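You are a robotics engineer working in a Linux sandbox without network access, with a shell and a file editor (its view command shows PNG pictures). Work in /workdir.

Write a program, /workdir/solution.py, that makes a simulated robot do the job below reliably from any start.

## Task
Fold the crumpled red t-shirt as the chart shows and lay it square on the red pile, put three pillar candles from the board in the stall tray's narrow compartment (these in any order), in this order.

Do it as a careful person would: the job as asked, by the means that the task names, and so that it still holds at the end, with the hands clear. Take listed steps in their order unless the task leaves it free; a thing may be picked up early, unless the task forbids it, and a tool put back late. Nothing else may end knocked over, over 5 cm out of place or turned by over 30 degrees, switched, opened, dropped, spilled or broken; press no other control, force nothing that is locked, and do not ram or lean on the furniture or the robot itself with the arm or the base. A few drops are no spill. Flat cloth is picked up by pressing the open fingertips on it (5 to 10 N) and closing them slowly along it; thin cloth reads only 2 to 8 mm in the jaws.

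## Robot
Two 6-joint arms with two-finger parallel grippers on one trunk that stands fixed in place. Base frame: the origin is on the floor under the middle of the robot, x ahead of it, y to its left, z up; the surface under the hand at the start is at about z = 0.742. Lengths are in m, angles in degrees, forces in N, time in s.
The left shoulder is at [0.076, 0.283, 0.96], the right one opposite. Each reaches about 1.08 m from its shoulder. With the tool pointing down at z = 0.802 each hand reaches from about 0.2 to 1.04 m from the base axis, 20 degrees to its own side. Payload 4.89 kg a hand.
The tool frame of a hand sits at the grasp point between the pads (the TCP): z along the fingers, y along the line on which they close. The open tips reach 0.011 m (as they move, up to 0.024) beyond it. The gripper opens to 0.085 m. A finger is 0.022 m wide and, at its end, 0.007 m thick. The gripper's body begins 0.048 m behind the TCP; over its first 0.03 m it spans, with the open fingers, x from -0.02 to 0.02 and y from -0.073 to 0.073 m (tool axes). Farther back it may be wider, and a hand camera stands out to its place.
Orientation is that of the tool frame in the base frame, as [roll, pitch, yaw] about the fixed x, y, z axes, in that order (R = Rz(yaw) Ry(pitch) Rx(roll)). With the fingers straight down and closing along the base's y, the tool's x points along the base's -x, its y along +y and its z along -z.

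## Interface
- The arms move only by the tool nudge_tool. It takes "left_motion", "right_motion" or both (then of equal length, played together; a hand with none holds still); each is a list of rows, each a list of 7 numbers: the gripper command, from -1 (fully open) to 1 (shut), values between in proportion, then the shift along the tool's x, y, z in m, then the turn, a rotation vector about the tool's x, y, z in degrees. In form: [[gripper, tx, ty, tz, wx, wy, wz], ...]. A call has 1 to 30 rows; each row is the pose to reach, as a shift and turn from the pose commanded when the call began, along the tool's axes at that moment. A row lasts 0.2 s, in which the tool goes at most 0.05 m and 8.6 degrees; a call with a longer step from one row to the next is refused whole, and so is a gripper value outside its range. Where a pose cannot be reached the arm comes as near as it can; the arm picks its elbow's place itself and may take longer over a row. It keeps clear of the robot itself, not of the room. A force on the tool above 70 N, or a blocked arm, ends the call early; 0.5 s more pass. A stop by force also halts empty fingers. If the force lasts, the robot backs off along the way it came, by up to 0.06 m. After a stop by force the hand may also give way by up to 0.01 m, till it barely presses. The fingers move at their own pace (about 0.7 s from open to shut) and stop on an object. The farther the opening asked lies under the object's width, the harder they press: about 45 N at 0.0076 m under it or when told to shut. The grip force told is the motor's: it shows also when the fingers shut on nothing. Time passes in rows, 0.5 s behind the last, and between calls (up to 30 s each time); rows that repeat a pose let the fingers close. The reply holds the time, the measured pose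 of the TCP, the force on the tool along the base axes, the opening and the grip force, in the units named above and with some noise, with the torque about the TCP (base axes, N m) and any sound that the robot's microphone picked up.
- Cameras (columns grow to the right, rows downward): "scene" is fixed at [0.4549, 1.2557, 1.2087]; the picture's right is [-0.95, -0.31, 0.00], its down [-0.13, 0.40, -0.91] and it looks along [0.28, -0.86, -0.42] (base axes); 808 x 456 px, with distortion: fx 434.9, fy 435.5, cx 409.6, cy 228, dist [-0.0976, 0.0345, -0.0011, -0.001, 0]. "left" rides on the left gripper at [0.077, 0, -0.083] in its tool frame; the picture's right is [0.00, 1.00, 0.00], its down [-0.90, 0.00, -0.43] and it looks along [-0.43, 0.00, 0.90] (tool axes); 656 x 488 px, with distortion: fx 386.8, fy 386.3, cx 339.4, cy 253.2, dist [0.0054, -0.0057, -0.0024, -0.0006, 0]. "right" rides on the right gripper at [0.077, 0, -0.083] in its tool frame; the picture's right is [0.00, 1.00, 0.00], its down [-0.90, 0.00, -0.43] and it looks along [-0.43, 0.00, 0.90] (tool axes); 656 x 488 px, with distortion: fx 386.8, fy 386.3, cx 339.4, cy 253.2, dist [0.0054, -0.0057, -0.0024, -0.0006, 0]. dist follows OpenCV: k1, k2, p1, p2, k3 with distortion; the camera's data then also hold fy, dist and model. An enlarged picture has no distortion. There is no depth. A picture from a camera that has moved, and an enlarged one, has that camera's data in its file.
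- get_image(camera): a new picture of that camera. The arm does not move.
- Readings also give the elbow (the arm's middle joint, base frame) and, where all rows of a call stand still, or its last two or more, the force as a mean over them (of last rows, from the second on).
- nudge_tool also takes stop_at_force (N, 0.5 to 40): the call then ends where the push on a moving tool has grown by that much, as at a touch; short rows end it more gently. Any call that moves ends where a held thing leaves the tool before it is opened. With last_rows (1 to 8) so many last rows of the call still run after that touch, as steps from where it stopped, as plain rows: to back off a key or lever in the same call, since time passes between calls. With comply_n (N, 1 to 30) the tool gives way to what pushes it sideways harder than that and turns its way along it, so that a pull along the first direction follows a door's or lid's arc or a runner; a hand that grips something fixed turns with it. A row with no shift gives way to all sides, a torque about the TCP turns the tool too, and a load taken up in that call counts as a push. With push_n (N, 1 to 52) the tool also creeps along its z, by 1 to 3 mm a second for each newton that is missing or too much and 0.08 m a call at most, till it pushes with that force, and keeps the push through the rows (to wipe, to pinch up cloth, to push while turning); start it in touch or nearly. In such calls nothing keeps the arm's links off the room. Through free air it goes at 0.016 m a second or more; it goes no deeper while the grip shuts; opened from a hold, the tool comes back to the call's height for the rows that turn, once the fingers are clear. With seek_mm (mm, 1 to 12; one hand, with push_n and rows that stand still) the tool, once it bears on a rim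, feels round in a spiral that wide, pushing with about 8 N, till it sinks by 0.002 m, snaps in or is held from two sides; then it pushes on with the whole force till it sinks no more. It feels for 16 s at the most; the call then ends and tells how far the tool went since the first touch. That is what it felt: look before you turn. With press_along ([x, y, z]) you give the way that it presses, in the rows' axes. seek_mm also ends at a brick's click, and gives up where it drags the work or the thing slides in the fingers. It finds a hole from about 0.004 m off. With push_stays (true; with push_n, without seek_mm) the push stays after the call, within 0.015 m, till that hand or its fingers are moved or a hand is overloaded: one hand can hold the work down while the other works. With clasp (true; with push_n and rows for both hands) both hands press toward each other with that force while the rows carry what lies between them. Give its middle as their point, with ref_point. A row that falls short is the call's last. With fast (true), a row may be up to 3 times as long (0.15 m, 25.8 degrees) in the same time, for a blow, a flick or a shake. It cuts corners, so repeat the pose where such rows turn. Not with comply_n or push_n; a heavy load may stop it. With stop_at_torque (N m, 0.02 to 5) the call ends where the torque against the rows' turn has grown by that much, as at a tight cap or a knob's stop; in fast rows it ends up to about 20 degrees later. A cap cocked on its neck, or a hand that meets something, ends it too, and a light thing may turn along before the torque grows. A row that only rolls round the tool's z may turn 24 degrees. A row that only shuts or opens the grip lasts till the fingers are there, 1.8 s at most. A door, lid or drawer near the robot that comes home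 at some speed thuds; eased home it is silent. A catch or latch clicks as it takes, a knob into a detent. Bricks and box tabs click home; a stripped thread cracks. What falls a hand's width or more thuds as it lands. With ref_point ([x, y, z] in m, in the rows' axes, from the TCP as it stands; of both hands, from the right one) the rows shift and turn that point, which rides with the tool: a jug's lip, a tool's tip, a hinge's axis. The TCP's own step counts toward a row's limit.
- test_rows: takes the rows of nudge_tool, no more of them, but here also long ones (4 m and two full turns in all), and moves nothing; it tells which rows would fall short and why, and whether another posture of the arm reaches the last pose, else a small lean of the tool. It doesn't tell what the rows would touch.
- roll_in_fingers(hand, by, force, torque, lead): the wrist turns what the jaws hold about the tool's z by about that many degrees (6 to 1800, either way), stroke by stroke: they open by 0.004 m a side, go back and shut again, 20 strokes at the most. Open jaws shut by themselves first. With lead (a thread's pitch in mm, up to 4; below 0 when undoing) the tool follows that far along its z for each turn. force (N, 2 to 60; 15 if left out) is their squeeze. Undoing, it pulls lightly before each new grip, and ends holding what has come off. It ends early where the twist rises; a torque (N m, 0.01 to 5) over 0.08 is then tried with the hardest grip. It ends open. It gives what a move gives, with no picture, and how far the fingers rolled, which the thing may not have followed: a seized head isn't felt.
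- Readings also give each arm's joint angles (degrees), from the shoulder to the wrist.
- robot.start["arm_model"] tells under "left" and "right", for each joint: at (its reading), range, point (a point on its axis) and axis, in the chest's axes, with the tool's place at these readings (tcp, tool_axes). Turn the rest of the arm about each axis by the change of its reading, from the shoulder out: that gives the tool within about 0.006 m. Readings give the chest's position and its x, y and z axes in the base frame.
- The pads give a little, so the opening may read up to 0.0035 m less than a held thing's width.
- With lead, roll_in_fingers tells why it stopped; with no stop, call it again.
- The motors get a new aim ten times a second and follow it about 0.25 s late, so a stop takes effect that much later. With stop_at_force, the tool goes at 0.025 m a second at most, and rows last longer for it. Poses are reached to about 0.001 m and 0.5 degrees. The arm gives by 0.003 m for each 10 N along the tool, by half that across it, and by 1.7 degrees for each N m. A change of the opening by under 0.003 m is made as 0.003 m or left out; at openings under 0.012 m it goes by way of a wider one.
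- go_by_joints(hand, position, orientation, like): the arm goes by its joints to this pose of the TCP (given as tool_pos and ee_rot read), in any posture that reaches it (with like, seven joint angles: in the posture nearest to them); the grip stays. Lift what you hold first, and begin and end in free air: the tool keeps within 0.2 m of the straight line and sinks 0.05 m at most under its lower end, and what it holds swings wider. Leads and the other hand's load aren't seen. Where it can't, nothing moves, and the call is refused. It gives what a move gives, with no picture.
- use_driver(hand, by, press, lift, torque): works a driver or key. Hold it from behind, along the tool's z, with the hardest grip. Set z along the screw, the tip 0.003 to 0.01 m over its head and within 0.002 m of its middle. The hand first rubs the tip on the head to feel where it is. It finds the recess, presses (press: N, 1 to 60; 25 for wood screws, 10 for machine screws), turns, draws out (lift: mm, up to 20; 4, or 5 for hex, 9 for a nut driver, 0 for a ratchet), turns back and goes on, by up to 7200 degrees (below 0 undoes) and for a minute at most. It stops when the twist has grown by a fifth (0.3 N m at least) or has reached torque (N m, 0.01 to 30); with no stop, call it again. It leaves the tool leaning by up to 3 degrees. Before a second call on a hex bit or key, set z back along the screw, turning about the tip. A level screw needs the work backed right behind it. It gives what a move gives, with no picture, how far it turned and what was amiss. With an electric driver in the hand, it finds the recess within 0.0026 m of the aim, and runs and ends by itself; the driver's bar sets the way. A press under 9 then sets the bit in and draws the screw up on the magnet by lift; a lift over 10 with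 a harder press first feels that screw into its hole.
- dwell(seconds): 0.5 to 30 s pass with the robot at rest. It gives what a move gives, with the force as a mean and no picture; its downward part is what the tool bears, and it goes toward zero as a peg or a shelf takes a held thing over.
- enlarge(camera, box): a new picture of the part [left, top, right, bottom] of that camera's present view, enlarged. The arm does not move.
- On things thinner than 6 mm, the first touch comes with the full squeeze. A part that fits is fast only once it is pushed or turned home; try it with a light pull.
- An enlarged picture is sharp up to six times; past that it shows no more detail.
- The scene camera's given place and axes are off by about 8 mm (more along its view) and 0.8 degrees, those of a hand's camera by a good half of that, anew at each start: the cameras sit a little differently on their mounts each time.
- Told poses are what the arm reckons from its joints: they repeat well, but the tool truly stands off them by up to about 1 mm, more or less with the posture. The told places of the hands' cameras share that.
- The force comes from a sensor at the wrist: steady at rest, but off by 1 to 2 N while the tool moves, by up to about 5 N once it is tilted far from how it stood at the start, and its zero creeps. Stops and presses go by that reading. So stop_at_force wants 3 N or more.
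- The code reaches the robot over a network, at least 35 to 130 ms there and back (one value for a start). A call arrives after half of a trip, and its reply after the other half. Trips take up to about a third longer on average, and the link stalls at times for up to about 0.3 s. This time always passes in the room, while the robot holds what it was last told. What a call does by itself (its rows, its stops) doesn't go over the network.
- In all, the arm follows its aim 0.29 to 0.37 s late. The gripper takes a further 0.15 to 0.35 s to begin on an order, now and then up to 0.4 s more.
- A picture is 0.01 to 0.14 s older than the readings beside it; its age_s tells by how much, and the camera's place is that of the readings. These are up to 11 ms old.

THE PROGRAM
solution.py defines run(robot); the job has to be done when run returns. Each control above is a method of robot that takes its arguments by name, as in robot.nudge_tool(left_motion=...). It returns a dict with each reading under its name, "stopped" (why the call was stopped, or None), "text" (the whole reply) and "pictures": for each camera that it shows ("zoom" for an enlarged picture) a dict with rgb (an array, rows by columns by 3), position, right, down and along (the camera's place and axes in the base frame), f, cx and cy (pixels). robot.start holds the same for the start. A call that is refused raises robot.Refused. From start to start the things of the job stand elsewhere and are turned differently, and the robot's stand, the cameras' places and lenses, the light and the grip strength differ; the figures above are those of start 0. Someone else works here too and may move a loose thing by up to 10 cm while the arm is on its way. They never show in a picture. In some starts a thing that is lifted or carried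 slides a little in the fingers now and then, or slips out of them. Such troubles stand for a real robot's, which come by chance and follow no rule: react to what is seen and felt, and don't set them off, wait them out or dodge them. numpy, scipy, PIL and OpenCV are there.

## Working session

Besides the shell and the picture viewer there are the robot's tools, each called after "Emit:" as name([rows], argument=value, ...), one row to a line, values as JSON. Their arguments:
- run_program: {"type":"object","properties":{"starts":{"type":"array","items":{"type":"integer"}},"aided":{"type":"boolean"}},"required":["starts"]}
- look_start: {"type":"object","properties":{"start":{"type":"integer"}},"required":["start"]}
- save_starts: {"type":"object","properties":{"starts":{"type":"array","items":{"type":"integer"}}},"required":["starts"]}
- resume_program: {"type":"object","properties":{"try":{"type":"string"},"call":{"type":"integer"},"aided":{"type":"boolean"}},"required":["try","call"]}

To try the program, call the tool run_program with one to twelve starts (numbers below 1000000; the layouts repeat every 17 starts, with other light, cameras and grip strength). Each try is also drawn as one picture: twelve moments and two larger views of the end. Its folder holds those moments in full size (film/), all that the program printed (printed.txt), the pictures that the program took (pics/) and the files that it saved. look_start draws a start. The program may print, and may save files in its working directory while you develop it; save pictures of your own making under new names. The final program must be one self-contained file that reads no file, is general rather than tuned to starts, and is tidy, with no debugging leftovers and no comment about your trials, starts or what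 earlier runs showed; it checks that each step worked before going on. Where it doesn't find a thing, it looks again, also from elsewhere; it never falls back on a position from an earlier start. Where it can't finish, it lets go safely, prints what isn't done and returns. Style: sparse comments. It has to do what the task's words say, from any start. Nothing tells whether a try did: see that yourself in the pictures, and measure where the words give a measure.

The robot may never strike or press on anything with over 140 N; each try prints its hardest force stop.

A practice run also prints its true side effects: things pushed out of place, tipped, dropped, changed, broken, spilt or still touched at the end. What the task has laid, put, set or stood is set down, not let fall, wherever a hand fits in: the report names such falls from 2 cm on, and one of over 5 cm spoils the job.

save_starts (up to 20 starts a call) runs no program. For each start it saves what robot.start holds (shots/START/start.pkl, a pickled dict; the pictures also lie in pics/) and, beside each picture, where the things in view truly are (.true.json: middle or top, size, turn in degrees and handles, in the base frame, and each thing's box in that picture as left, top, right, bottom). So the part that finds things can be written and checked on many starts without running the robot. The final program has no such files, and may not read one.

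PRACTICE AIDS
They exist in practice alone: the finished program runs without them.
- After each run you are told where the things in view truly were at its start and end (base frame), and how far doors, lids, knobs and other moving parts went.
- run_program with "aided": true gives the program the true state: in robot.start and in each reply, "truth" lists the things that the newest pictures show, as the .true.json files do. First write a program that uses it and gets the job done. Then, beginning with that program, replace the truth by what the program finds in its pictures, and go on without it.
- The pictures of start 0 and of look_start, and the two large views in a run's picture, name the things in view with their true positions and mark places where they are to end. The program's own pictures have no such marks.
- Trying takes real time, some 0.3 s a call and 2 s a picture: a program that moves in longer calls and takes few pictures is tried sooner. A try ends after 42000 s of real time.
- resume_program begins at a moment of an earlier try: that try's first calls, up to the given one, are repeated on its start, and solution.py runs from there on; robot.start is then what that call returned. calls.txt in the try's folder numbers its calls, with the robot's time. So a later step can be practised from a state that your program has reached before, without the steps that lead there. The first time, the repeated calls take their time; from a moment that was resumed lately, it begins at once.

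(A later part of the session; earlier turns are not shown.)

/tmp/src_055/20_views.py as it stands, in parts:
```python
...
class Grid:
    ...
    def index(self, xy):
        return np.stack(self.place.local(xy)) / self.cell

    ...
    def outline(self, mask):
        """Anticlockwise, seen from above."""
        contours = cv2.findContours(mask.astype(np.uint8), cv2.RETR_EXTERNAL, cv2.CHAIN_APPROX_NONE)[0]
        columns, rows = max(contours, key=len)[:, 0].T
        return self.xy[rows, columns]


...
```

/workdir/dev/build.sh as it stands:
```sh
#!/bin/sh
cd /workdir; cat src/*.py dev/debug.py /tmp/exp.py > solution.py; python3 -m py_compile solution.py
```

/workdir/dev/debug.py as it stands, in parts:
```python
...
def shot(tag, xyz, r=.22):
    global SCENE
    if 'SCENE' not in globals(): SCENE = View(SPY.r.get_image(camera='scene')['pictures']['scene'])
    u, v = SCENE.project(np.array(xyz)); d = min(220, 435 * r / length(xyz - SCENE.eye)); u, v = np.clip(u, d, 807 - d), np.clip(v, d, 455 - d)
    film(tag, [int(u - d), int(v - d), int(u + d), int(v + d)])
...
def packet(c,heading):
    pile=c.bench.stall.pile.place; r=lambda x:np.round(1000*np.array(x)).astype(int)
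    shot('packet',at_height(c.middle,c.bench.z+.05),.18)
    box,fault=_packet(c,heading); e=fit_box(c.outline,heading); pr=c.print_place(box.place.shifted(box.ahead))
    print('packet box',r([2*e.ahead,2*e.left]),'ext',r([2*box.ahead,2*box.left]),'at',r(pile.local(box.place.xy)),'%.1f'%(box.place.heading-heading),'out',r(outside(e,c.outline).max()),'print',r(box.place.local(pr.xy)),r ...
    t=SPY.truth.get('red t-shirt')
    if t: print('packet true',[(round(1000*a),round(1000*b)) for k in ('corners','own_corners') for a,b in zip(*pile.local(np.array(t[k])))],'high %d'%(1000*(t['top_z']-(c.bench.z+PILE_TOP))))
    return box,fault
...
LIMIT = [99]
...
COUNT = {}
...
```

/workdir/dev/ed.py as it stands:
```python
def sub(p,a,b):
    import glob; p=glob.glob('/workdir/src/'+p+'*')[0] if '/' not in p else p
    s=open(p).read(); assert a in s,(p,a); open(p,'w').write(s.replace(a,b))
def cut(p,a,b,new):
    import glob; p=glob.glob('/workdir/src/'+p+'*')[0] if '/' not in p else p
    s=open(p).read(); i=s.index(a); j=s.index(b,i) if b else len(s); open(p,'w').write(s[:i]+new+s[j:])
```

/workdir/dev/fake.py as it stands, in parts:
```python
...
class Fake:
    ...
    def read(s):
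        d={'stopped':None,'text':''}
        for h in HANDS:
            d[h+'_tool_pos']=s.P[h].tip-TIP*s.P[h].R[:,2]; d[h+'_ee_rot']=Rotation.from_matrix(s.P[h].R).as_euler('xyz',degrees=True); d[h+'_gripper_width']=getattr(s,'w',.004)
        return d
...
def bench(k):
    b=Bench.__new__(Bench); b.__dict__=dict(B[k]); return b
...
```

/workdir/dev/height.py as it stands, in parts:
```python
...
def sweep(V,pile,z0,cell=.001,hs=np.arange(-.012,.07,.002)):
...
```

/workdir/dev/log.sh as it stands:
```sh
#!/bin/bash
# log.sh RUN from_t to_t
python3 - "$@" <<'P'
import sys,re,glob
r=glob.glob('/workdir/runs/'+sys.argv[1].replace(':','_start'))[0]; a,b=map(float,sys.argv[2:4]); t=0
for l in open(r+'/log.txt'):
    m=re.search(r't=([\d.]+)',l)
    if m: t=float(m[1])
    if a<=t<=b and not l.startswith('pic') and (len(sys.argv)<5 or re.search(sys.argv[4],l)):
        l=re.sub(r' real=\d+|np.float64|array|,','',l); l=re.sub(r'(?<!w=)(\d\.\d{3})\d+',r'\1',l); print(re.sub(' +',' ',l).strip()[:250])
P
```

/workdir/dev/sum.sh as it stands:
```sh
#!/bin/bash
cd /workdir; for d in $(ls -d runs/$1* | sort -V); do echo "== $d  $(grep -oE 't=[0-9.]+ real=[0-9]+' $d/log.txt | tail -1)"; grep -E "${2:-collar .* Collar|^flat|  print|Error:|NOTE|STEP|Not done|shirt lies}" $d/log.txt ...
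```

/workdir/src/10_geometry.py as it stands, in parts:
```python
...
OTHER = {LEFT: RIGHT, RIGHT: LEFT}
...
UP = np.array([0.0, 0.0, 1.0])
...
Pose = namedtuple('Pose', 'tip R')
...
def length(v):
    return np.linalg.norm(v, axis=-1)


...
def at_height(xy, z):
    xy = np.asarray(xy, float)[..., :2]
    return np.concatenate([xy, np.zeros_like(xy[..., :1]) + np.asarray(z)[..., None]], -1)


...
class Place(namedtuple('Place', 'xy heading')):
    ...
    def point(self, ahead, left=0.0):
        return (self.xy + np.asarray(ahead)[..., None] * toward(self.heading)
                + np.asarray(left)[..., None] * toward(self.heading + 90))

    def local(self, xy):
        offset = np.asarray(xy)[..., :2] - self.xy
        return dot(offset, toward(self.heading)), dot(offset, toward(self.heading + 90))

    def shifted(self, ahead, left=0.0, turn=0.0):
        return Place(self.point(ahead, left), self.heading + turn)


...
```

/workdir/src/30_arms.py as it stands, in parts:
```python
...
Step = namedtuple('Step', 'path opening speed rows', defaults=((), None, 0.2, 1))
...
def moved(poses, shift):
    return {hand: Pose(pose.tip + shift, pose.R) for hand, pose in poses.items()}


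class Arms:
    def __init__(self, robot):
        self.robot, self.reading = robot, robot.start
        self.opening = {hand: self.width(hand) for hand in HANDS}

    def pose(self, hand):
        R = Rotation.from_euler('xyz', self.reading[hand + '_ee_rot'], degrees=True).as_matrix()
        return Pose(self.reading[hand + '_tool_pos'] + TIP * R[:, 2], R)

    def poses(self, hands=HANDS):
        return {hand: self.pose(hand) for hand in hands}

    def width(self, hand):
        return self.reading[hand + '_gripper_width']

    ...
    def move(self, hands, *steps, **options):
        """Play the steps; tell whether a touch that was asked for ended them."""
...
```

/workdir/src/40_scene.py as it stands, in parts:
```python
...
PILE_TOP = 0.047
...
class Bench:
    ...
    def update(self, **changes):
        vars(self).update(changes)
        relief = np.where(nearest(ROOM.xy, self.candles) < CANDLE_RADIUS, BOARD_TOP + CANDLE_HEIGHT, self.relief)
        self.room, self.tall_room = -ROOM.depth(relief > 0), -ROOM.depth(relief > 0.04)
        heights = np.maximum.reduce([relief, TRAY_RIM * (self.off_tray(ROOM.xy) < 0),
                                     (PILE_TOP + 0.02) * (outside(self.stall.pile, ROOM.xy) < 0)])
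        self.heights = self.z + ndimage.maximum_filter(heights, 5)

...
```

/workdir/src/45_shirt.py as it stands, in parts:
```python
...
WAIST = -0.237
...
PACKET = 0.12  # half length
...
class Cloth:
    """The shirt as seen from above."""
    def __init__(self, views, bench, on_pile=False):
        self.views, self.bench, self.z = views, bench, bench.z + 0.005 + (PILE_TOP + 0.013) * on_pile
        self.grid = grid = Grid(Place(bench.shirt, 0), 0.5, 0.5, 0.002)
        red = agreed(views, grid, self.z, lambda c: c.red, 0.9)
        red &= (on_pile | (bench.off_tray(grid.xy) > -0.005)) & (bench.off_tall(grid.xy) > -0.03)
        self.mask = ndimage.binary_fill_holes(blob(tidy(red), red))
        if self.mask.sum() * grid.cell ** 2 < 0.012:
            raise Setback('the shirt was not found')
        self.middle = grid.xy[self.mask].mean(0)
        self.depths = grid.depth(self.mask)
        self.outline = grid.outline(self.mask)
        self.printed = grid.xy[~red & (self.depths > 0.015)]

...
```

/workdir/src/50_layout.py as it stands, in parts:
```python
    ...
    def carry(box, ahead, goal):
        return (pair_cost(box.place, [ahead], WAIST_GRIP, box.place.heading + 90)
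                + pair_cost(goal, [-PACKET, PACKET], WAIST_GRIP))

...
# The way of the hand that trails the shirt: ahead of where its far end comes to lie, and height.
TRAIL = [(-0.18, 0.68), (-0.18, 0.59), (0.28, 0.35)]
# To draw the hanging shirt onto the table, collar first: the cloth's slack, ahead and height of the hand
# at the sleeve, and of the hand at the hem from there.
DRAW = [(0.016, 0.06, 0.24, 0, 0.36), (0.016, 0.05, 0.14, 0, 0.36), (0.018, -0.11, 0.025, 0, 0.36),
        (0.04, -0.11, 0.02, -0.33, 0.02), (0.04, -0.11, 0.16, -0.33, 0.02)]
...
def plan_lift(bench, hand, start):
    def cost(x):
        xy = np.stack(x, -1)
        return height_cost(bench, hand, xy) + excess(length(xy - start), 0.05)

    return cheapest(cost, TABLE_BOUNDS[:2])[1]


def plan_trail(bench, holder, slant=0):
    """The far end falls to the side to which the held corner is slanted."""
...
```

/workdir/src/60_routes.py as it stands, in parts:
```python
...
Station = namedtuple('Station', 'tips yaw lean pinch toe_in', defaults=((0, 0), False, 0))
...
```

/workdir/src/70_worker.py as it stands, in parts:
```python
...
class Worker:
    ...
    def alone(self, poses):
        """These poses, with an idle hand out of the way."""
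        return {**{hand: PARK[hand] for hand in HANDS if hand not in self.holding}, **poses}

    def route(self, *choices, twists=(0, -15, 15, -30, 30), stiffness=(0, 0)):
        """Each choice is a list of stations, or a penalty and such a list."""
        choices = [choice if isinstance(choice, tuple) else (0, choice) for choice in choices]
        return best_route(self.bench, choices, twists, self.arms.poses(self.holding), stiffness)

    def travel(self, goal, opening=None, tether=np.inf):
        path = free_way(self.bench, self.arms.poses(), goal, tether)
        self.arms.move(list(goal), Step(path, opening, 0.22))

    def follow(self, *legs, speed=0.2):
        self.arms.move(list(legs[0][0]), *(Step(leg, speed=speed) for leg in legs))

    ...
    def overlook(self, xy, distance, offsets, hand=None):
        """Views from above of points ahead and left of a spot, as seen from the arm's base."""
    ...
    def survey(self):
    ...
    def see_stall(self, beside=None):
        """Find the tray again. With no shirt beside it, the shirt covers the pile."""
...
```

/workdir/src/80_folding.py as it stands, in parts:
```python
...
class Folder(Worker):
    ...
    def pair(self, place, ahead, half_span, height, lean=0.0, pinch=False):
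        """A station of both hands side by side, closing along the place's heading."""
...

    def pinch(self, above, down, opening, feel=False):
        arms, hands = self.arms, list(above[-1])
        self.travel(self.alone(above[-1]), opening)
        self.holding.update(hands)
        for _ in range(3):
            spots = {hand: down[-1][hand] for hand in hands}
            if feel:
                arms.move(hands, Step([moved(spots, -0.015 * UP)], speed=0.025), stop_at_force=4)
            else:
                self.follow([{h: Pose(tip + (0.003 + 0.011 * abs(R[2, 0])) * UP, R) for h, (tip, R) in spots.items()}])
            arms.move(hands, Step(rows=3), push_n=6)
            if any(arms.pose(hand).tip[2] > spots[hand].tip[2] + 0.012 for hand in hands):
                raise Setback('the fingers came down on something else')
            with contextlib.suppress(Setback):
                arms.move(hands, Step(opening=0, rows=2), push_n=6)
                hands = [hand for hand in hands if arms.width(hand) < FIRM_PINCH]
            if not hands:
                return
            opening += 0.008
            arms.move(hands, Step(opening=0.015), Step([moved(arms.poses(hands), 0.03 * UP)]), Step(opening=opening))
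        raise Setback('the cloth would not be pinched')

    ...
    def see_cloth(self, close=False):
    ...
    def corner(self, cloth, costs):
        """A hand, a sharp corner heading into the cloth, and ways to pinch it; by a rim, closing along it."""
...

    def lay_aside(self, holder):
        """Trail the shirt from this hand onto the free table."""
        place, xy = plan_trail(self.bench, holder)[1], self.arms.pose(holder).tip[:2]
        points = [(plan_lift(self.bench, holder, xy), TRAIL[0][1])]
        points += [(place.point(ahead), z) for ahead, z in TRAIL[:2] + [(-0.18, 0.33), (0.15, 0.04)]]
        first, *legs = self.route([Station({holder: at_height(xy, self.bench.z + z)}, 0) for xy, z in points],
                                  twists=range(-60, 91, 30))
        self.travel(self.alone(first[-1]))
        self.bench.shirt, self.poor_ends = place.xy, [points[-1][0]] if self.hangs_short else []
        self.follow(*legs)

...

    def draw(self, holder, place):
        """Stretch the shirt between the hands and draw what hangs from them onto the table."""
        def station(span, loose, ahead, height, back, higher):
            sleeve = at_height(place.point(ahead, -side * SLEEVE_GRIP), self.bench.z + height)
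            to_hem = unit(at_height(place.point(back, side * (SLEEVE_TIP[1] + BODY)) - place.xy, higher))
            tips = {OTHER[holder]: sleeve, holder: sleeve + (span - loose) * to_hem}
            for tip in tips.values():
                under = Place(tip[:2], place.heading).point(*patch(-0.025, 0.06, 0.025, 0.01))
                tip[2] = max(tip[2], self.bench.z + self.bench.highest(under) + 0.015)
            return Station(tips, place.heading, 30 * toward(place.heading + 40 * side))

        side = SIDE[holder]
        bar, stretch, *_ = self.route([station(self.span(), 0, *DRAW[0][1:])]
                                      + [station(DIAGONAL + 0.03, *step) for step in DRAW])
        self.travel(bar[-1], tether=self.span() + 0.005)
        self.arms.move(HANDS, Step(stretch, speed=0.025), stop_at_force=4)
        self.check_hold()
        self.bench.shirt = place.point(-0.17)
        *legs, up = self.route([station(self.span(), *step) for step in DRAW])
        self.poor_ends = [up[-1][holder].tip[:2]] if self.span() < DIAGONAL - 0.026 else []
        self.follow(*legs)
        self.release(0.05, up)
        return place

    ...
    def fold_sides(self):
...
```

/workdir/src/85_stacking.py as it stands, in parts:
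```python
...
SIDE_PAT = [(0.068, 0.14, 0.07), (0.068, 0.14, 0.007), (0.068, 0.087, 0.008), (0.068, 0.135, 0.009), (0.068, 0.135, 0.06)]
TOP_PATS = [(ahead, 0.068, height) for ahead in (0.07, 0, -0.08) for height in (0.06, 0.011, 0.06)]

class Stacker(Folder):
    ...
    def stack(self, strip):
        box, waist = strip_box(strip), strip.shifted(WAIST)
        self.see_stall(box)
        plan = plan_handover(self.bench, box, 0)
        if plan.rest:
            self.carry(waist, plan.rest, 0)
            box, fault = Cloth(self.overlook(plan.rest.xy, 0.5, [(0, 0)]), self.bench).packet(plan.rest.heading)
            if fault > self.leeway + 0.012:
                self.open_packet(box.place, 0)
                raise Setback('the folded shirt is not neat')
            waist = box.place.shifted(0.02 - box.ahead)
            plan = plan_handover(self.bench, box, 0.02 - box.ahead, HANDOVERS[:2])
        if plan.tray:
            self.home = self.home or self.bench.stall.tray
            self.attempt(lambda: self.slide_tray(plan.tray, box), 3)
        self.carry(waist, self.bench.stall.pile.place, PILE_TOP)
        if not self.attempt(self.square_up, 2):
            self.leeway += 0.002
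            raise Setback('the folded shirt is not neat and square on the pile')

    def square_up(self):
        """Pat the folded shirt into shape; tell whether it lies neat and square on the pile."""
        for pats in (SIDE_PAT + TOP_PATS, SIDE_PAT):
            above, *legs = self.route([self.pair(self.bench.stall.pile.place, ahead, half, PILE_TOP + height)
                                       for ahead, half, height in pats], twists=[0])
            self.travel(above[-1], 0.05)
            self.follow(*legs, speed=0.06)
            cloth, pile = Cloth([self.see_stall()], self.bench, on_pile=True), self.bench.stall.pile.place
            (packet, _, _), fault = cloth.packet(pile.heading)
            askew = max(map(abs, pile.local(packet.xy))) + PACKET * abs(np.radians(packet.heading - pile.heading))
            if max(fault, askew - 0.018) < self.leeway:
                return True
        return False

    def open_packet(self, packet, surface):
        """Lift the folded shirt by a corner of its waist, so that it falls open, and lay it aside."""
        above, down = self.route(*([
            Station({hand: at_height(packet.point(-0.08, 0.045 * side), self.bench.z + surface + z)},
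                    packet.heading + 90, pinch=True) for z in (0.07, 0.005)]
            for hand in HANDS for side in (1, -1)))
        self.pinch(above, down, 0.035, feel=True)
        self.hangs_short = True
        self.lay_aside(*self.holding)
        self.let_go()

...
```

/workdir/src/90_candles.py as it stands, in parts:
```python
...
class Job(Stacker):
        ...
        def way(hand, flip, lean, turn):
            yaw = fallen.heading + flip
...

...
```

View /tmp/a.png

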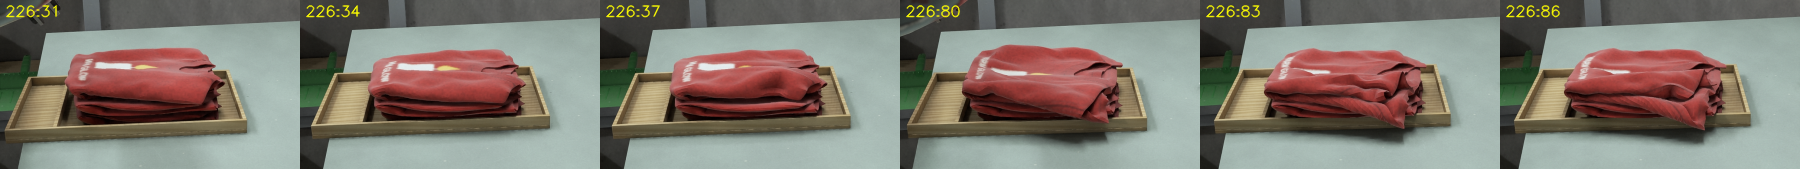

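```bash
cd /workdir && python3 - <<'E'
exec(open('dev/ed.py').read())
sub('30',"class Arms:",'''def levelled(poses, opening):
    """Raise leaning hands until the lowest corner of their fingers is at the height asked."""
    return {hand: Pose(tip + abs(R[2, :2]) @ (0.011, opening / 2 + 0.007) * UP, R) for hand, (tip, R) in poses.items()}


class Arms:''')
sub('80',"self.follow([{h: Pose(tip + (0.003 + 0.011 * abs(R[2, 0])) * UP, R) for h, (tip, R) in spots.items()}])","self.follow([moved(levelled(spots, opening), 0.003 * UP)])")
cut('85',"        for pats in (SIDE_PAT","    def open_packet",'''        above, *legs = self.route([self.pair(self.bench.stall.pile.place, ahead, half_span, PILE_TOP + height)
                                   for ahead, half_span, height in SIDE_PAT + TOP_PATS], twists=[0])
        self.travel(above[-1], 0.05)
        self.follow(*([levelled(poses, 0.05) for poses in leg] for leg in legs), speed=0.06)
        cloth, pile = Cloth([self.see_stall()], self.bench, on_pile=True), self.bench.stall.pile.place
        (packet, _, _), fault = cloth.packet(pile.heading)
        askew = max(map(abs, pile.local(packet.xy))) + PACKET * abs(np.radians(packet.heading - pile.heading))
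        return max(fault, askew - 0.018) < self.leeway

''')
sub('85',"for height in (0.06, 0.011, 0.06)]","for height in (0.06, 0.01, 0.06)]")
sub('85',"self.carry(waist, plan.rest, 0)","self.carry(waist.shifted(-0.008), plan.rest, 0)")
sub('45',"(self.depths > 0.015)]","(self.depths > (0.003 if on_pile else 0.015))]")
cut('80',"    def lay_aside","    def draw(",'''    def sweep(self, holder, place, way):
        """Lift the hanging shirt clear and trail it along this way."""
        points = [(plan_lift(self.bench, holder, self.arms.pose(holder).tip[:2]), TRAIL[0][1])]
        points += [(place.point(ahead), z) for ahead, z in TRAIL[:2] + way]
        first, *legs = self.route([Station({holder: at_height(xy, self.bench.z + z)}, 0) for xy, z in points],
                                  twists=range(-60, 91, 30))
        self.travel(self.alone(first[-1]))
        self.bench.shirt = place.xy
        self.follow(*legs)

    def lay_aside(self, holder):
        self.sweep(holder, plan_trail(self.bench, holder)[1], LAY_ASIDE)
        self.poor_ends = [self.arms.pose(holder).tip[:2]] if self.hangs_short else []

    def way_to_far_end(self, hand, place):
        end = place.xy
        for _ in range(3):
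            cloth = Cloth(self.overlook(end, 0.42, [(-0.03, 0)], hand), self.bench)
            distances = length(cloth.outline - place.point(0.5))
            aim, end = end, cloth.outline[distances.argmax()]
            if length(end - aim) < 0.1:
                break
        return self.route(*self.corner(cloth, {hand: -400 * distances})[2], twists=[0])

    def take_far_end(self, hand, place):
        self.hangs_short = True
        try:
            legs = self.way_to_far_end(hand, place)
        except Setback:
            self.sweep(OTHER[hand], place, LOW_TRAIL)
            legs = self.way_to_far_end(hand, place)
        self.hangs_short = False
        self.pinch(*legs, 0.04, feel=True)

''')
sub('50',"TRAIL = [(-0.18, 0.68), (-0.18, 0.59), (0.28, 0.35)]\n","TRAIL = [(-0.18, 0.68), (-0.18, 0.59), (0.28, 0.35)]\nLOW_TRAIL = [(-0.18, 0.48), (0.28, 0.26)]\nLAY_ASIDE = [(-0.18, 0.33), (0.15, 0.04)]\n")
E
cat dev/packets.py; cat dev/load.py
cat > /tmp/exp.py <<'E'
def main(robot):
    LIMIT[0]=0; COUNT.update(unfurl=1,tuck=3,lay_out=2)
    job=Job(robot); job.survey(); strip=job.fold_sides(); A=job.arms
    k=[239,240,241,242,244,247,248,249,250,251,252,253].index(robot.k)
    for j,ahead in enumerate((WAIST,-.39,-.315)):
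        c=(k*3+j)*7%16; op,F,slow,half=(.046,.06)[c&1],(4,10)[c>>1&1],c>>2&1,(.057,.072)[c>>3&1]
        P=strip.shifted(ahead)
        above,down=job.route([job.pair(P,0,half,.05),job.pair(P,0,half,.004,pinch=True)],twists=[0])
        job.travel(above[-1],op) if j==0 else A.move(HANDS,Step(above,op))
        job.follow([moved(levelled(down[-1],op),.003*UP)]); W=[]
        for rep in range(2):
            A.move(HANDS,*([Step(opening=o) for o in np.linspace(.015,op,6)] if rep else []),Step(rows=3),push_n=F)
            A.move(HANDS,*([Step(opening=o) for o in np.arange(op-.004,.013,-.004)] if slow else []),Step(opening=0,rows=2),push_n=F)
            W.append([round(1e3*A.width(h),1) for h in HANDS])
            if j==0: shot('pinched',at_height(P.xy,job.bench.z),.2)
        print('PINCH',j,op,F,slow,half,*W[0],*W[1])
        A.move(HANDS,*[Step(opening=o) for o in np.linspace(.015,op,6)],push_n=F)
        job.follow(above)
        shot('left',at_height(P.xy,job.bench.z),.2)
    job.see_cloth()
E
dev/build.sh
```

```text
exec(open('/workdir/dev/cloths.py').read())
def packets(*pats):
    for run in runs(*pats):
        b=None
        for l in open(run+'/log.txt'):
            m=re.match(r'STEP (square_up|drag) call (\d+)',l)
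            if m: b,d=state(f'{run}/state{m[2]}.pkl')
            m=re.match(r'pic (\d+) (left|right) .*square_up',l)
            if m and b is not None and hasattr(b,'top'):
                p=pickle.load(open(f'{run}/p{int(m[1]):03d}.pkl','rb')); V=[View(p,d['mounts'][p['cam']],d['tints'][p['cam']])]
                c=Cloth(V,b,True); c.views=V
                yield f"{run.split('/')[-1].replace('_start',':')}:{m[1]}",c,b.stall.pile
import glob,pickle,sys,os,time,re,json
for _f in sorted(glob.glob('/workdir/src/*.py')): exec(compile(open(_f).read(),_f,'exec'))
np.set_printoptions(precision=4, suppress=True, linewidth=200)
def pics(run): return [pickle.load(open(f,'rb')) for f in sorted(glob.glob(run+'/p[0-9]*.pkl'))]
def runs(*pat): return sorted([r for p in pat for r in glob.glob(f'/workdir/runs/{p}'+('' if '_' in p else '_*'))],key=lambda r:int(r.split('start')[-1]))
def truth(P):
    T={}
    for p in P:
        for t in p.get('truth') or []:
            L=T.setdefault(t['name'],[]); k=t.get('centre',t.get('top'))
            if not any(np.allclose(k,u.get('centre',u.get('top')),atol=.003) for u in L): L.append(t)
    return T
def sheet(ims,cols,f='/tmp/a.png'):
    H=max(i.shape[0] for i in ims); W=max(i.shape[1] for i in ims)
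    ims=[np.pad(np.clip(i,0,255).astype(np.uint8),((0,H-i.shape[0]),(0,W-i.shape[1]),(0,0))) for i in ims]
    while len(ims)%cols: ims.append(ims[0]*0)
    cv2.imwrite(f,np.vstack([np.hstack(ims[j:j+cols]) for j in range(0,len(ims),cols)])[:,:,::-1])
def upright(im,label=''):
    im=np.ascontiguousarray(np.clip(im,0,255)[::-1,::-1].astype(np.uint8)); cv2.putText(im,str(label),(3,15),0,.5,(255,255,0),1,cv2.LINE_AA); return im
```

Emit:
run_program(starts=[239,240,241,242,244,247,248,249,250,251,252,253], aided=true)

```text
start 239: the program ran to its end; ended at 148 s after 55 calls; force stops 0; side effects: none; picture: runs/074_start239/film.png
truly, at the start (base frame, m): red t-shirt middle [0.905, -0.288, 0.77], its own corners (two of the hem, then the upper outer ends) [[0.886, -0.367, 0.749], [0.795, -0.22, 0.749], [0.925, -0.222, 0.749], [0.92, -0.308, 0.749]], the middle of its top edge [0.926, -0.219, 0.749], 19% lying open; pillar candle middle [0.529, -0.227, 0.79], turned 27.0 degrees; stall tray's narrow compartment top [0.476, 0.395, 0.75], turned -85.0 degrees; pillar candle middle [0.562, -0.291, 0.79], turned 27.0 degrees; pillar candle middle [0.595, -0.355, 0.79], turned 27.0 degrees; board middle [0.566, -0.299, 0.748], turned 27.0 degrees; plastic tray middle [0.887, -0.303, 0.762], turned -85.0 degrees
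truly, at the end (base frame, m): red t-shirt middle [0.655, 0.004, 0.749], its own corners (two of the hem, then the upper outer ends) [[0.408, 0.164, 0.749], [0.41, -0.164, 0.757], [0.789, -0.149, 0.745], [0.809, 0.157, 0.758]], the middle of its top edge [0.825, -0.023, 0.745], 82% lying open; pillar candle middle [0.529, -0.227, 0.79], turned 27.0 degrees; stall tray's narrow compartment top [0.476, 0.395, 0.75], turned -85.0 degrees; pillar candle middle [0.562, -0.291, 0.79], turned 27.0 degrees; pillar candle middle [0.595, -0.355, 0.79], turned 27.0 degrees

start 240: the program ran to its end; ended at 313 s after 112 calls; force stops 0; side effects: none; picture: runs/074_start240/film.png
truly, at the start (base frame, m): red t-shirt middle [1.002, -0.556, 0.767], its own corners (two of the hem, then the upper outer ends) [[0.974, -0.632, 0.746], [0.901, -0.475, 0.746], [1.03, -0.492, 0.746], [1.014, -0.577, 0.746]], the middle of its top edge [1.031, -0.49, 0.746], 19% lying open; pillar candle middle [0.642, -0.544, 0.787], turned 157.0 degrees; stall tray's narrow compartment top [0.738, 0.235, 0.747], turned -102.0 degrees; pillar candle middle [0.699, -0.412, 0.787], turned 157.0 degrees; pillar candle middle [0.67, -0.478, 0.787], turned 157.0 degrees; board middle [0.674, -0.469, 0.745], turned 157.0 degrees
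truly, at the end (base frame, m): red t-shirt middle [0.794, -0.193, 0.749], its own corners (two of the hem, then the upper outer ends) [[0.583, -0.109, 0.742], [0.562, -0.141, 0.741], [0.906, -0.136, 0.742], [0.894, -0.255, 0.746]], the middle of its top edge [0.985, -0.258, 0.743], 43% lying open; pillar candle middle [0.642, -0.544, 0.787], turned 157.0 degrees; stall tray's narrow compartment top [0.738, 0.235, 0.747], turned -102.0 degrees; pillar candle middle [0.699, -0.412, 0.787], turned 157.0 degrees; pillar candle middle [0.67, -0.478, 0.787], turned 157.0 degrees

start 241: the program ran to its end; ended at 270 s after 101 calls; force stops 0; side effects: none; picture: runs/074_start241/film.png
truly, at the start (base frame, m): red t-shirt middle [0.814, -0.25, 0.772], its own corners (two of the hem, then the upper outer ends) [[0.799, -0.33, 0.751], [0.701, -0.188, 0.751], [0.83, -0.183, 0.75], [0.83, -0.269, 0.75]], the middle of its top edge [0.832, -0.18, 0.751], 19% lying open; pillar candle middle [0.458, -0.192, 0.792], turned 88.0 degrees; stall tray's narrow compartment top [0.419, 0.458, 0.751], turned -89.0 degrees; pillar candle middle [0.53, -0.194, 0.792], turned 88.0 degrees; pillar candle middle [0.386, -0.19, 0.792], turned 88.0 degrees; board middle [0.468, -0.192, 0.75], turned 88.0 degrees; plastic tray middle [0.796, -0.266, 0.763], turned -82.0 degrees
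truly, at the end (base frame, m): red t-shirt middle [0.606, 0.1, 0.753], its own corners (two of the hem, then the upper outer ends) [[0.371, 0.168, 0.747], [0.36, 0.087, 0.749], [0.717, 0.147, 0.752], [0.709, 0.142, 0.753]], the middle of its top edge [0.811, 0.088, 0.747], 50% lying open; pillar candle middle [0.458, -0.192, 0.792], turned 88.0 degrees; stall tray's narrow compartment top [0.419, 0.458, 0.751], turned -89.0 degrees; pillar candle middle [0.53, -0.194, 0.792], turned 88.0 degrees; pillar candle middle [0.386, -0.19, 0.792], turned 88.0 degrees; board middle [0.468, -0.192, 0.75], turned 88.0 degrees; folded red t-shirt middle [0.594, 0.46, 0.782], turned -89.0 degrees; folded red t-shirt middle [0.602, 0.463, 0.762], turned -90.0 degrees; stall tray middle [0.563, 0.46, 0.756], turned -89.0 degrees; plastic tray middle [0.796, -0.266, 0.763], turned -82.0 degrees; folding chart middle [0.972, 0.158, 0.878], turned -77.0 degrees

start 242: the program ran to its end; ended at 328 s after 109 calls; force stops 0; side effects: none; picture: runs/074_start242/film.png
truly, at the start (base frame, m): red t-shirt middle [0.774, -0.27, 0.763], its own corners (two of the hem, then the upper outer ends) [[0.757, -0.349, 0.742], [0.664, -0.204, 0.742], [0.793, -0.203, 0.741], [0.789, -0.289, 0.741]], the middle of its top edge [0.794, -0.201, 0.742], 19% lying open; pillar candle middle [0.454, -0.189, 0.783], turned 118.0 degrees; pillar candle middle [0.518, -0.155, 0.783], turned 118.0 degrees; pillar candle middle [0.391, -0.223, 0.783], turned 118.0 degrees; plastic tray middle [0.756, -0.285, 0.754], turned -84.0 degrees; board middle [0.463, -0.184, 0.741], turned 118.0 degrees
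truly, at the end (base frame, m): red t-shirt middle [0.656, 0.048, 0.744], its own corners (two of the hem, then the upper outer ends) [[0.448, 0.164, 0.738], [0.425, 0.092, 0.738], [0.768, 0.077, 0.737], [0.746, -0.026, 0.742]], the middle of its top edge [0.847, -0.004, 0.738], 45% lying open; pillar candle middle [0.454, -0.189, 0.783], turned 118.0 degrees; pillar candle middle [0.518, -0.155, 0.783], turned 118.0 degrees; pillar candle middle [0.391, -0.223, 0.783], turned 118.0 degrees

start 244: the program ran to its end; ended at 270 s after 94 calls; force stops 0; side effects: none; picture: runs/074_start244/film.png
truly, at the start (base frame, m): red t-shirt middle [0.716, -0.285, 0.774], its own corners (two of the hem, then the upper outer ends) [[0.656, -0.34, 0.752], [0.664, -0.167, 0.753], [0.77, -0.241, 0.752], [0.717, -0.31, 0.752]], the middle of its top edge [0.773, -0.24, 0.753], 19% lying open; pillar candle middle [0.432, -0.126, 0.794], turned -116.0 degrees; stall tray's narrow compartment top [0.788, 0.538, 0.753], turned -130.0 degrees; pillar candle middle [0.368, -0.094, 0.794], turned -116.0 degrees; pillar candle middle [0.497, -0.158, 0.794], turned -116.0 degrees; plastic tray middle [0.693, -0.287, 0.765], turned -119.0 degrees; board middle [0.423, -0.121, 0.752], turned -116.0 degrees
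truly, at the end (base frame, m): red t-shirt middle [0.684, 0.082, 0.752], its own corners (two of the hem, then the upper outer ends) [[0.52, 0.303, 0.737], [0.386, 0.061, 0.749], [0.691, -0.168, 0.785], [0.804, 0.037, 0.755]], the middle of its top edge [0.889, 0.007, 0.75], 80% lying open; pillar candle middle [0.432, -0.126, 0.794], turned -116.0 degrees; stall tray's narrow compartment top [0.788, 0.538, 0.753], turned -130.0 degrees; pillar candle middle [0.368, -0.094, 0.794], turned -116.0 degrees; pillar candle middle [0.497, -0.158, 0.794], turned -116.0 degrees; tealight leaflet middle [0.66, -0.794, 1.26], turned -122.0 degrees

start 247: the program ran to its end; ended at 302 s after 112 calls; force stops 0; side effects: none; picture: runs/074_start247/film.png
truly, at the start (base frame, m): red t-shirt middle [0.926, -0.652, 0.767], its own corners (two of the hem, then the upper outer ends) [[0.885, -0.722, 0.746], [0.841, -0.555, 0.746], [0.965, -0.594, 0.745], [0.935, -0.675, 0.745]], the middle of its top edge [0.967, -0.592, 0.746], 19% lying open; pillar candle middle [0.564, -0.476, 0.787], turned -170.0 degrees; stall tray's narrow compartment top [0.705, 0.175, 0.746], turned -100.0 degrees; pillar candle middle [0.552, -0.405, 0.787], turned -170.0 degrees; pillar candle middle [0.576, -0.547, 0.787], turned -170.0 degrees; board middle [0.562, -0.466, 0.745], turned -170.0 degrees
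truly, at the end (base frame, m): red t-shirt middle [0.762, -0.217, 0.748], its own corners (two of the hem, then the upper outer ends) [[0.539, -0.119, 0.738], [0.526, -0.2, 0.742], [0.885, -0.167, 0.741], [0.857, -0.276, 0.745]], the middle of its top edge [0.954, -0.263, 0.743], 45% lying open; pillar candle middle [0.564, -0.476, 0.787], turned -170.0 degrees; stall tray's narrow compartment top [0.705, 0.175, 0.746], turned -100.0 degrees; pillar candle middle [0.552, -0.405, 0.787], turned -170.0 degrees; pillar candle middle [0.576, -0.547, 0.787], turned -170.0 degrees

start 248: the program ran to its end; ended at 323 s after 112 calls; force stops 0; side effects: none; picture: runs/074_start248/film.png
truly, at the start (base frame, m): red t-shirt middle [0.746, -0.428, 0.769], its own corners (two of the hem, then the upper outer ends) [[0.682, -0.476, 0.747], [0.705, -0.305, 0.747], [0.804, -0.389, 0.747], [0.745, -0.452, 0.747]], the middle of its top edge [0.807, -0.388, 0.748], 19% lying open; pillar candle middle [0.411, -0.237, 0.788], turned 119.0 degrees; stall tray's narrow compartment top [0.831, 0.452, 0.748], turned -139.0 degrees; pillar candle middle [0.537, -0.167, 0.788], turned 119.0 degrees; pillar candle middle [0.474, -0.202, 0.788], turned 119.0 degrees; board middle [0.483, -0.197, 0.746], turned 119.0 degrees; plastic tray middle [0.723, -0.427, 0.76], turned -125.0 degrees
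truly, at the end (base frame, m): red t-shirt middle [0.705, -0.016, 0.75], its own corners (two of the hem, then the upper outer ends) [[0.524, 0.133, 0.743], [0.489, 0.086, 0.742], [0.762, -0.083, 0.759], [0.762, -0.131, 0.747]], the middle of its top edge [0.873, -0.119, 0.744], 46% lying open; pillar candle middle [0.411, -0.237, 0.788], turned 119.0 degrees; stall tray's narrow compartment top [0.831, 0.452, 0.748], turned -139.0 degrees; pillar candle middle [0.537, -0.167, 0.788], turned 119.0 degrees; pillar candle middle [0.474, -0.202, 0.788], turned 119.0 degrees

start 249: the program ran to its end; ended at 287 s after 111 calls; force stops 0; side effects: none; picture: runs/074_start249/film.png
truly, at the start (base frame, m): red t-shirt middle [0.82, -0.363, 0.759], its own corners (two of the hem, then the upper outer ends) [[0.768, -0.425, 0.738], [0.753, -0.252, 0.738], [0.868, -0.312, 0.737], [0.825, -0.387, 0.737]], the middle of its top edge [0.87, -0.31, 0.738], 19% lying open; pillar candle middle [0.521, -0.157, 0.779], turned 6.0 degrees; stall tray's narrow compartment top [0.656, 0.408, 0.738], turned -99.0 degrees; pillar candle middle [0.529, -0.228, 0.779], turned 6.0 degrees; pillar candle middle [0.536, -0.3, 0.779], turned 6.0 degrees; board middle [0.53, -0.238, 0.737], turned 6.0 degrees; folded red t-shirt middle [0.829, 0.38, 0.769], turned -98.0 degrees; plastic tray middle [0.797, -0.367, 0.75], turned -111.0 degrees; stall tray middle [0.798, 0.385, 0.743], turned -99.0 degrees; folded red t-shirt middle [0.839, 0.384, 0.749], turned -100.0 degrees
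truly, at the end (base frame, m): red t-shirt middle [0.717, 0.017, 0.741], its own corners (two of the hem, then the upper outer ends) [[0.497, 0.101, 0.734], [0.472, 0.024, 0.733], [0.805, 0.006, 0.752], [0.809, 0.001, 0.754]], the middle of its top edge [0.908, -0.02, 0.734], 46% lying open; pillar candle middle [0.521, -0.157, 0.779], turned 6.0 degrees; stall tray's narrow compartment top [0.656, 0.408, 0.738], turned -99.0 degrees; pillar candle middle [0.529, -0.228, 0.779], turned 6.0 degrees; pillar candle middle [0.536, -0.3, 0.779], turned 6.0 degrees

start 250: the program ran to its end; ended at 260 s after 100 calls; force stops 0; side effects: shop tee is still touched; picture: runs/074_start250/film.png
truly, at the start (base frame, m): red t-shirt middle [0.735, -0.347, 0.757], its own corners (two of the hem, then the upper outer ends) [[0.695, -0.417, 0.736], [0.648, -0.251, 0.736], [0.772, -0.288, 0.736], [0.744, -0.369, 0.736]], the middle of its top edge [0.774, -0.286, 0.736], 19% lying open; pillar candle middle [0.435, -0.25, 0.777], turned 76.0 degrees; stall tray's narrow compartment top [0.468, 0.497, 0.737], turned -106.0 degrees; pillar candle middle [0.366, -0.233, 0.777], turned 76.0 degrees; pillar candle middle [0.296, -0.215, 0.777], turned 76.0 degrees; plastic tray middle [0.713, -0.355, 0.749], turned -101.0 degrees; board middle [0.375, -0.235, 0.735], turned 76.0 degrees; folding chart middle [0.96, 0.063, 0.863], turned -98.0 degrees
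truly, at the end (base frame, m): red t-shirt middle [0.617, -0.012, 0.738], its own corners (two of the hem, then the upper outer ends) [[0.384, 0.032, 0.732], [0.377, -0.015, 0.732], [0.726, 0.02, 0.736], [0.712, -0.078, 0.738]], the middle of its top edge [0.822, -0.025, 0.732], 46% lying open; pillar candle middle [0.435, -0.25, 0.777], turned 76.0 degrees; stall tray's narrow compartment top [0.468, 0.497, 0.737], turned -106.0 degrees; pillar candle middle [0.366, -0.233, 0.777], turned 76.0 degrees; pillar candle middle [0.296, -0.215, 0.777], turned 76.0 degrees; board middle [0.375, -0.235, 0.735], turned 76.0 degrees; plastic tray middle [0.713, -0.355, 0.749], turned -101.0 degrees; stall tray middle [0.607, 0.458, 0.742], turned -106.0 degrees; folded red t-shirt middle [0.637, 0.449, 0.768], turned -105.0 degrees; folded red t-shirt middle [0.643, 0.446, 0.747], turned -106.0 degrees

start 251: the program ran to its end; ended at 178 s after 67 calls; force stops 0; side effects: none; picture: runs/074_start251/film.png
truly, at the start (base frame, m): red t-shirt middle [0.799, -0.321, 0.762], its own corners (two of the hem, then the upper outer ends) [[0.777, -0.399, 0.741], [0.693, -0.248, 0.741], [0.822, -0.256, 0.74], [0.813, -0.341, 0.74]], the middle of its top edge [0.823, -0.253, 0.741], 19% lying open; pillar candle middle [0.506, -0.338, 0.782], turned 178.0 degrees; stall tray's narrow compartment top [0.41, 0.364, 0.741], turned -70.0 degrees; pillar candle middle [0.509, -0.266, 0.782], turned 178.0 degrees; pillar candle middle [0.512, -0.194, 0.782], turned 178.0 degrees; board middle [0.51, -0.256, 0.74], turned 178.0 degrees; plastic tray middle [0.78, -0.335, 0.753], turned -88.0 degrees; folded red t-shirt middle [0.575, 0.424, 0.772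], turned -69.0 degrees
truly, at the end (base frame, m): red t-shirt middle [0.683, 0.055, 0.742], its own corners (two of the hem, then the upper outer ends) [[0.453, 0.21, 0.752], [0.425, -0.108, 0.748], [0.752, -0.184, 0.74], [0.804, 0.256, 0.747]], the middle of its top edge [0.847, 0.057, 0.737], 81% lying open; pillar candle middle [0.506, -0.338, 0.782], turned 178.0 degrees; stall tray's narrow compartment top [0.41, 0.364, 0.741], turned -70.0 degrees; pillar candle middle [0.509, -0.266, 0.782], turned 178.0 degrees; pillar candle middle [0.512, -0.194, 0.782], turned 178.0 degrees

start 252: the program ran to its end; ended at 117 s after 42 calls; force stops 0; side effects: shop tee on the floor; picture: runs/074_start252/film.png
truly, at the start (base frame, m): red t-shirt middle [1.114, -0.529, 0.76], its own corners (two of the hem, then the upper outer ends) [[1.092, -0.607, 0.739], [1.006, -0.457, 0.739], [1.136, -0.464, 0.739], [1.128, -0.549, 0.738]], the middle of its top edge [1.137, -0.461, 0.739], 19% lying open; pillar candle middle [0.81, -0.429, 0.78], turned 173.0 degrees; stall tray's narrow compartment top [0.782, 0.334, 0.739], turned -110.0 degrees; pillar candle middle [0.802, -0.5, 0.78], turned 173.0 degrees; pillar candle middle [0.818, -0.357, 0.78], turned 173.0 degrees; board middle [0.811, -0.419, 0.738], turned 173.0 degrees
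truly, at the end (base frame, m): red t-shirt middle [0.736, -0.142, 0.01], its own corners (two of the hem, then the upper outer ends) [[0.738, 0.04, 0.004], [0.778, -0.194, -0.005], [0.775, -0.394, 0.004], [0.628, 0.023, -0.001]], the middle of its top edge [0.732, -0.188, 0.022], 31% lying open; pillar candle middle [0.81, -0.429, 0.78], turned 173.0 degrees; stall tray's narrow compartment top [0.782, 0.334, 0.739], turned -110.0 degrees; pillar candle middle [0.802, -0.5, 0.78], turned 173.0 degrees; pillar candle middle [0.818, -0.357, 0.78], turned 173.0 degrees

start 253: the program ran to its end; ended at 256 s after 89 calls; force stops 0; side effects: none; picture: runs/074_start253/film.png
truly, at the start (base frame, m): red t-shirt middle [1.001, -0.58, 0.772], its own corners (two of the hem, then the upper outer ends) [[0.966, -0.653, 0.75], [0.908, -0.491, 0.75], [1.034, -0.519, 0.75], [1.011, -0.602, 0.75]], the middle of its top edge [1.036, -0.517, 0.751], 19% lying open; pillar candle middle [0.705, -0.519, 0.791], turned -168.0 degrees; stall tray's narrow compartment top [0.712, 0.231, 0.751], turned -110.0 degrees; pillar candle middle [0.691, -0.448, 0.791], turned -168.0 degrees; pillar candle middle [0.676, -0.378, 0.791], turned -168.0 degrees; board middle [0.689, -0.438, 0.749], turned -168.0 degrees
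truly, at the end (base frame, m): red t-shirt middle [0.799, -0.173, 0.753], its own corners (two of the hem, then the upper outer ends) [[0.606, -0.005, 0.747], [0.566, -0.114, 0.746], [0.776, -0.403, 0.747], [0.915, -0.212, 0.746]], the middle of its top edge [1.003, -0.233, 0.747], 62% lying open; pillar candle middle [0.705, -0.519, 0.791], turned -168.0 degrees; stall tray's narrow compartment top [0.712, 0.231, 0.751], turned -110.0 degrees; pillar candle middle [0.691, -0.448, 0.791], turned -168.0 degrees; pillar candle middle [0.676, -0.378, 0.791], turned -168.0 degrees
```

```bash
cd /workdir; W=190 dev/sum.sh 074 'STEP (unf|lay|tuck|stack|carry|open)|NOTE|PINCH|Error:|Setback:|shirt lies|Not done' | sed -E 's/Place\(.*//; s/call [0-9]+ //; s/STEP //' | tr '\n' ';' | sed 's/==/\n==/g'; echo; dev/log.sh 074:252 40 120 | sed -E 's/F=\[[^]]*\]//g' | cut -c1-220; ASP=1 python3 dev/sheet.py '074_start2[345][12349]' 12 160 ortho
```

```text
== runs/074_start239  t=147.6 real=1789;unfurl t=44.3;lay_out t=112.5 ;unfurl t=147.6;RuntimeError: enough unfurl;
== runs/074_start240  t=313.3 real=3556;unfurl t=40.3;lay_out t=111.3 ;tuck t=151.8 -1 True ;tuck t=197.8 1 False ;PINCH 0 0.06 4 1 0.057 6.0 6.0 6.0 6.0;PINCH 1 0.046 4 1 0.072 7.6 6.8 7.6 6.4;PINCH 2 0.06 10 0 0.057 7.6 7.2 7.6 6.8;
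== runs/074_start241  t=269.7 real=3235;unfurl t=43.8;lay_out t=106.3 ;lay_out t=139.6 ;tuck t=173.8 1 True ;tuck t=212.0 -1 False ;PINCH 0 0.046 10 0 0.072 6.8 6.8 6.8 7.2;<run_path>.Setback: stopped in row 2 (left hand): the held thing left the tool; the commanded pose is now the measured one;
== runs/074_start242  t=327.9 real=3725;unfurl t=46.5;lay_out t=110.0 ;tuck t=149.1 -1 True ;tuck t=190.2 1 False ;PINCH 0 0.06 10 1 0.072 6.1 6.4 5.6 6.4;PINCH 1 0.046 10 1 0.057 7.2 6.1 6.4 8.0;PINCH 2 0.06 4 1 0.072 6.1 6.4 7.7 6.7;
== runs/074_start244  t=270.3 real=2860;unfurl t=49.3;lay_out t=117.7 ;tuck t=150.3 1 False ;tuck t=190.5 -1 False ;tuck t=225.1 1 True ;tuck t=270.3 -1 False ;RuntimeError: enough tuck;
== runs/074_start247  t=302.2 real=3589;unfurl t=41.5;lay_out t=106.0 ;tuck t=146.5 -1 True ;tuck t=187.7 1 False ;PINCH 0 0.06 4 0 0.072 4.8 7.2 6.8 6.8;PINCH 1 0.046 4 0 0.057 5.2 3.2 6.0 3.2;PINCH 2 0.06 10 1 0.057 6.8 8.0 8.4 7.2;
== runs/074_start248  t=323.0 real=3816;unfurl t=43.5;lay_out t=111.4 ;tuck t=145.5 -1 False ;tuck t=181.6 1 False ;PINCH 0 0.046 10 1 0.072 7.3 6.7 6.5 8.0;PINCH 1 0.06 4 1 0.057 6.0 6.5 7.5 6.5;PINCH 2 0.046 4 1 0.072 7.3 6.5 7.3 6.5;
== runs/074_start249  t=286.9 real=3589;unfurl t=43.7;lay_out t=106.5 ;tuck t=140.3 -1 False ;tuck t=173.0 1 False ;PINCH 0 0.06 10 0 0.057 6.4 7.2 6.4 6.4;PINCH 1 0.046 10 0 0.072 6.4 6.4 6.8 6.4;PINCH 2 0.06 4 0 0.057 7.6 2.8 7.2 7.2;
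== runs/074_start250  t=259.7 real=3247;unfurl t=41.6;lay_out t=113.3 ;tuck t=148.3 1 False ;tuck t=179.6 -1 False ;PINCH 0 0.046 4 0 0.072 4.5 8.1 4.5 5.9;<run_path>.Setback: stopped in row 2 (left hand): the held thing left the tool; the commanded pose is now the measured one;
== runs/074_start251  t=177.8 real=2183;unfurl t=42.6;lay_out t=109.0 ;lay_out t=142.9 ;unfurl t=177.8;RuntimeError: enough unfurl;
== runs/074_start252  t=117.2 real=1327;unfurl t=48.6;<run_path>.Setback: the shirt was not found;
== runs/074_start253  t=255.9 real=2866;unfurl t=42.0;lay_out t=108.8 ;tuck t=147.6 -1 True ;tuck t=189.6 1 True ;tuck t=226.6 1 True ;tuck t=255.9 1 True ;RuntimeError: enough tuck;
[see_cloth/overlook/travel] t=48.6 l: p=[0.370 0.479 1.174]  w=0.0853 r: p=[0.954 -0.509 1.039]  w=0.0853
collar 28.1 None
STEP unfurl call 21 t=48.6
route r: yaw 61 leans [20 20 22 61 58 50 28]
[trail/pinch/travel] t=55.2 l: p=[0.370 0.480 1.174]  w=0.04 r: p=[1.004 -0.493 0.816]  w=0.0404
[unfurl/trail/pinch] t=58.2 r: p=[1.003 -0.494 0.770]  w=0.0404 stopped in row 12 (right hand): the force on the tool changed by as much as was asked; the commanded pose now lies on the row's line as far along as
[unfurl/trail/pinch] t=59.6 r: p=[1.003 -0.493 0.769]  w=0.0404
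[unfurl/trail/pinch] t=62.5 r: p=[1.003 -0.493 0.770]  w=0.004
[unfurl/trail/follow] t=69.3 r: p=[0.829 -0.029 1.426]  w=0.0036
[unfurl/trail/follow] t=70.9 r: p=[0.783 0.116 1.425]  w=0.0036
[unfurl/trail/follow] t=76.8 r: p=[0.939 -0.316 1.103]  w=0.0036
[way_to_far_end/overlook/travel] t=80.7 l: p=[0.790 -0.003 1.054]  w=0.0853
collar 58.2 None
route l: yaw -72 leans [30 30]
[take_far_end/pinch/travel] t=83.1 l: p=[0.901 -0.118 0.815]  w=0.04
[unfurl/take_far_end/pinch] t=86.5 l: p=[0.901 -0.118 0.759]  w=0.04 stopped in row 13 (left hand): the force on the tool changed by as much as was asked; the commanded pose now lies on the row's line as far along as t
[unfurl/take_far_end/pinch] t=87.8 l: p=[0.902 -0.119 0.758]  w=0.0404
[unfurl/take_far_end/pinch] t=93.8 l: p=[0.902 -0.120 0.760]  w=0.004
STEP draw call 34 t=93.8 right Place(xy=([ 0.936 -0.105]) heading=(-5.403))
route l: yaw -23 leans [32 32 32 32 32 32] r: yaw -2 leans [41 50 41 32 32 32]
[unfurl/draw/travel] t=97.4 l: p=[1.005 0.115 0.991]  w=0.0036 r: p=[0.973 -0.188 1.240]  w=0.0036
[spread/unfurl/draw] t=104.0 l: p=[1.006 0.114 0.995]  w=0.004 r: p=[0.960 -0.289 1.326]  w=0.0036 stopped in row 30 (right hand): the force on the tool changed by as much as was asked; the commanded pose now lies on
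route l: yaw -8 leans [32 32 32 32 32] r: yaw -10 leans [51 41 32 32 32]
[unfurl/draw/follow] t=109.4 l: p=[0.835 0.129 0.780]  w=0.0036 r: p=[0.505 -0.225 0.792]  w=0.0036
[unfurl/draw/release] t=111.8 l: p=[0.835 0.129 0.914]  w=0.0504 r: p=[0.505 -0.224 0.930]  w=0.0504
[see_cloth/overlook/travel] t=115.5 l: p=[0.369 0.479 1.171]  w=0.0853 r: p=[0.641 -0.147 1.238]  w=0.0853
[see_cloth/overlook/travel] t=117.2 l: p=[0.369 0.480 1.174]  w=0.0853 r: p=[0.757 -0.093 1.220]  w=0.0853
CRASH Traceback (most recent call last):
File "solution.py" line 1894 in run
try: main(Spy(robot))
~~~~^^^^^^^^^^^^
File "solution.py" line 1913 in main
job=Job(robot); job.survey(); strip=job.fold_sides(); A=job.arms
~~~~~~~~~~~~~~^^
File "solution.py" line 1477 in fold_sides
(shirt untidy) tucked = self.spread(plan_layout(self.bench).flat) []
~~~~~~~~~~~^^^^^^^^^^^^^^^^^^^^^^^^^^^^^^
File "solution.py" line 1449 in spread
cloth = self.see_cloth()
File "solution.py" line 1280 in see_cloth
cloth = Cloth(self.overlook(self.bench.shirt 0.42 if close else 0.6 offsets) self.bench)
File "solution.py" line 1826 in _cloth
_Cloth(s views bench *a **k)
~~~~~~^^^^^^^^^^^^^^^^^^^^^^^^^^
File "solution.py" line 641 in __init__
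raise Setback('the shirt was not found')
<run_path>.Setback: the shirt was not found
```

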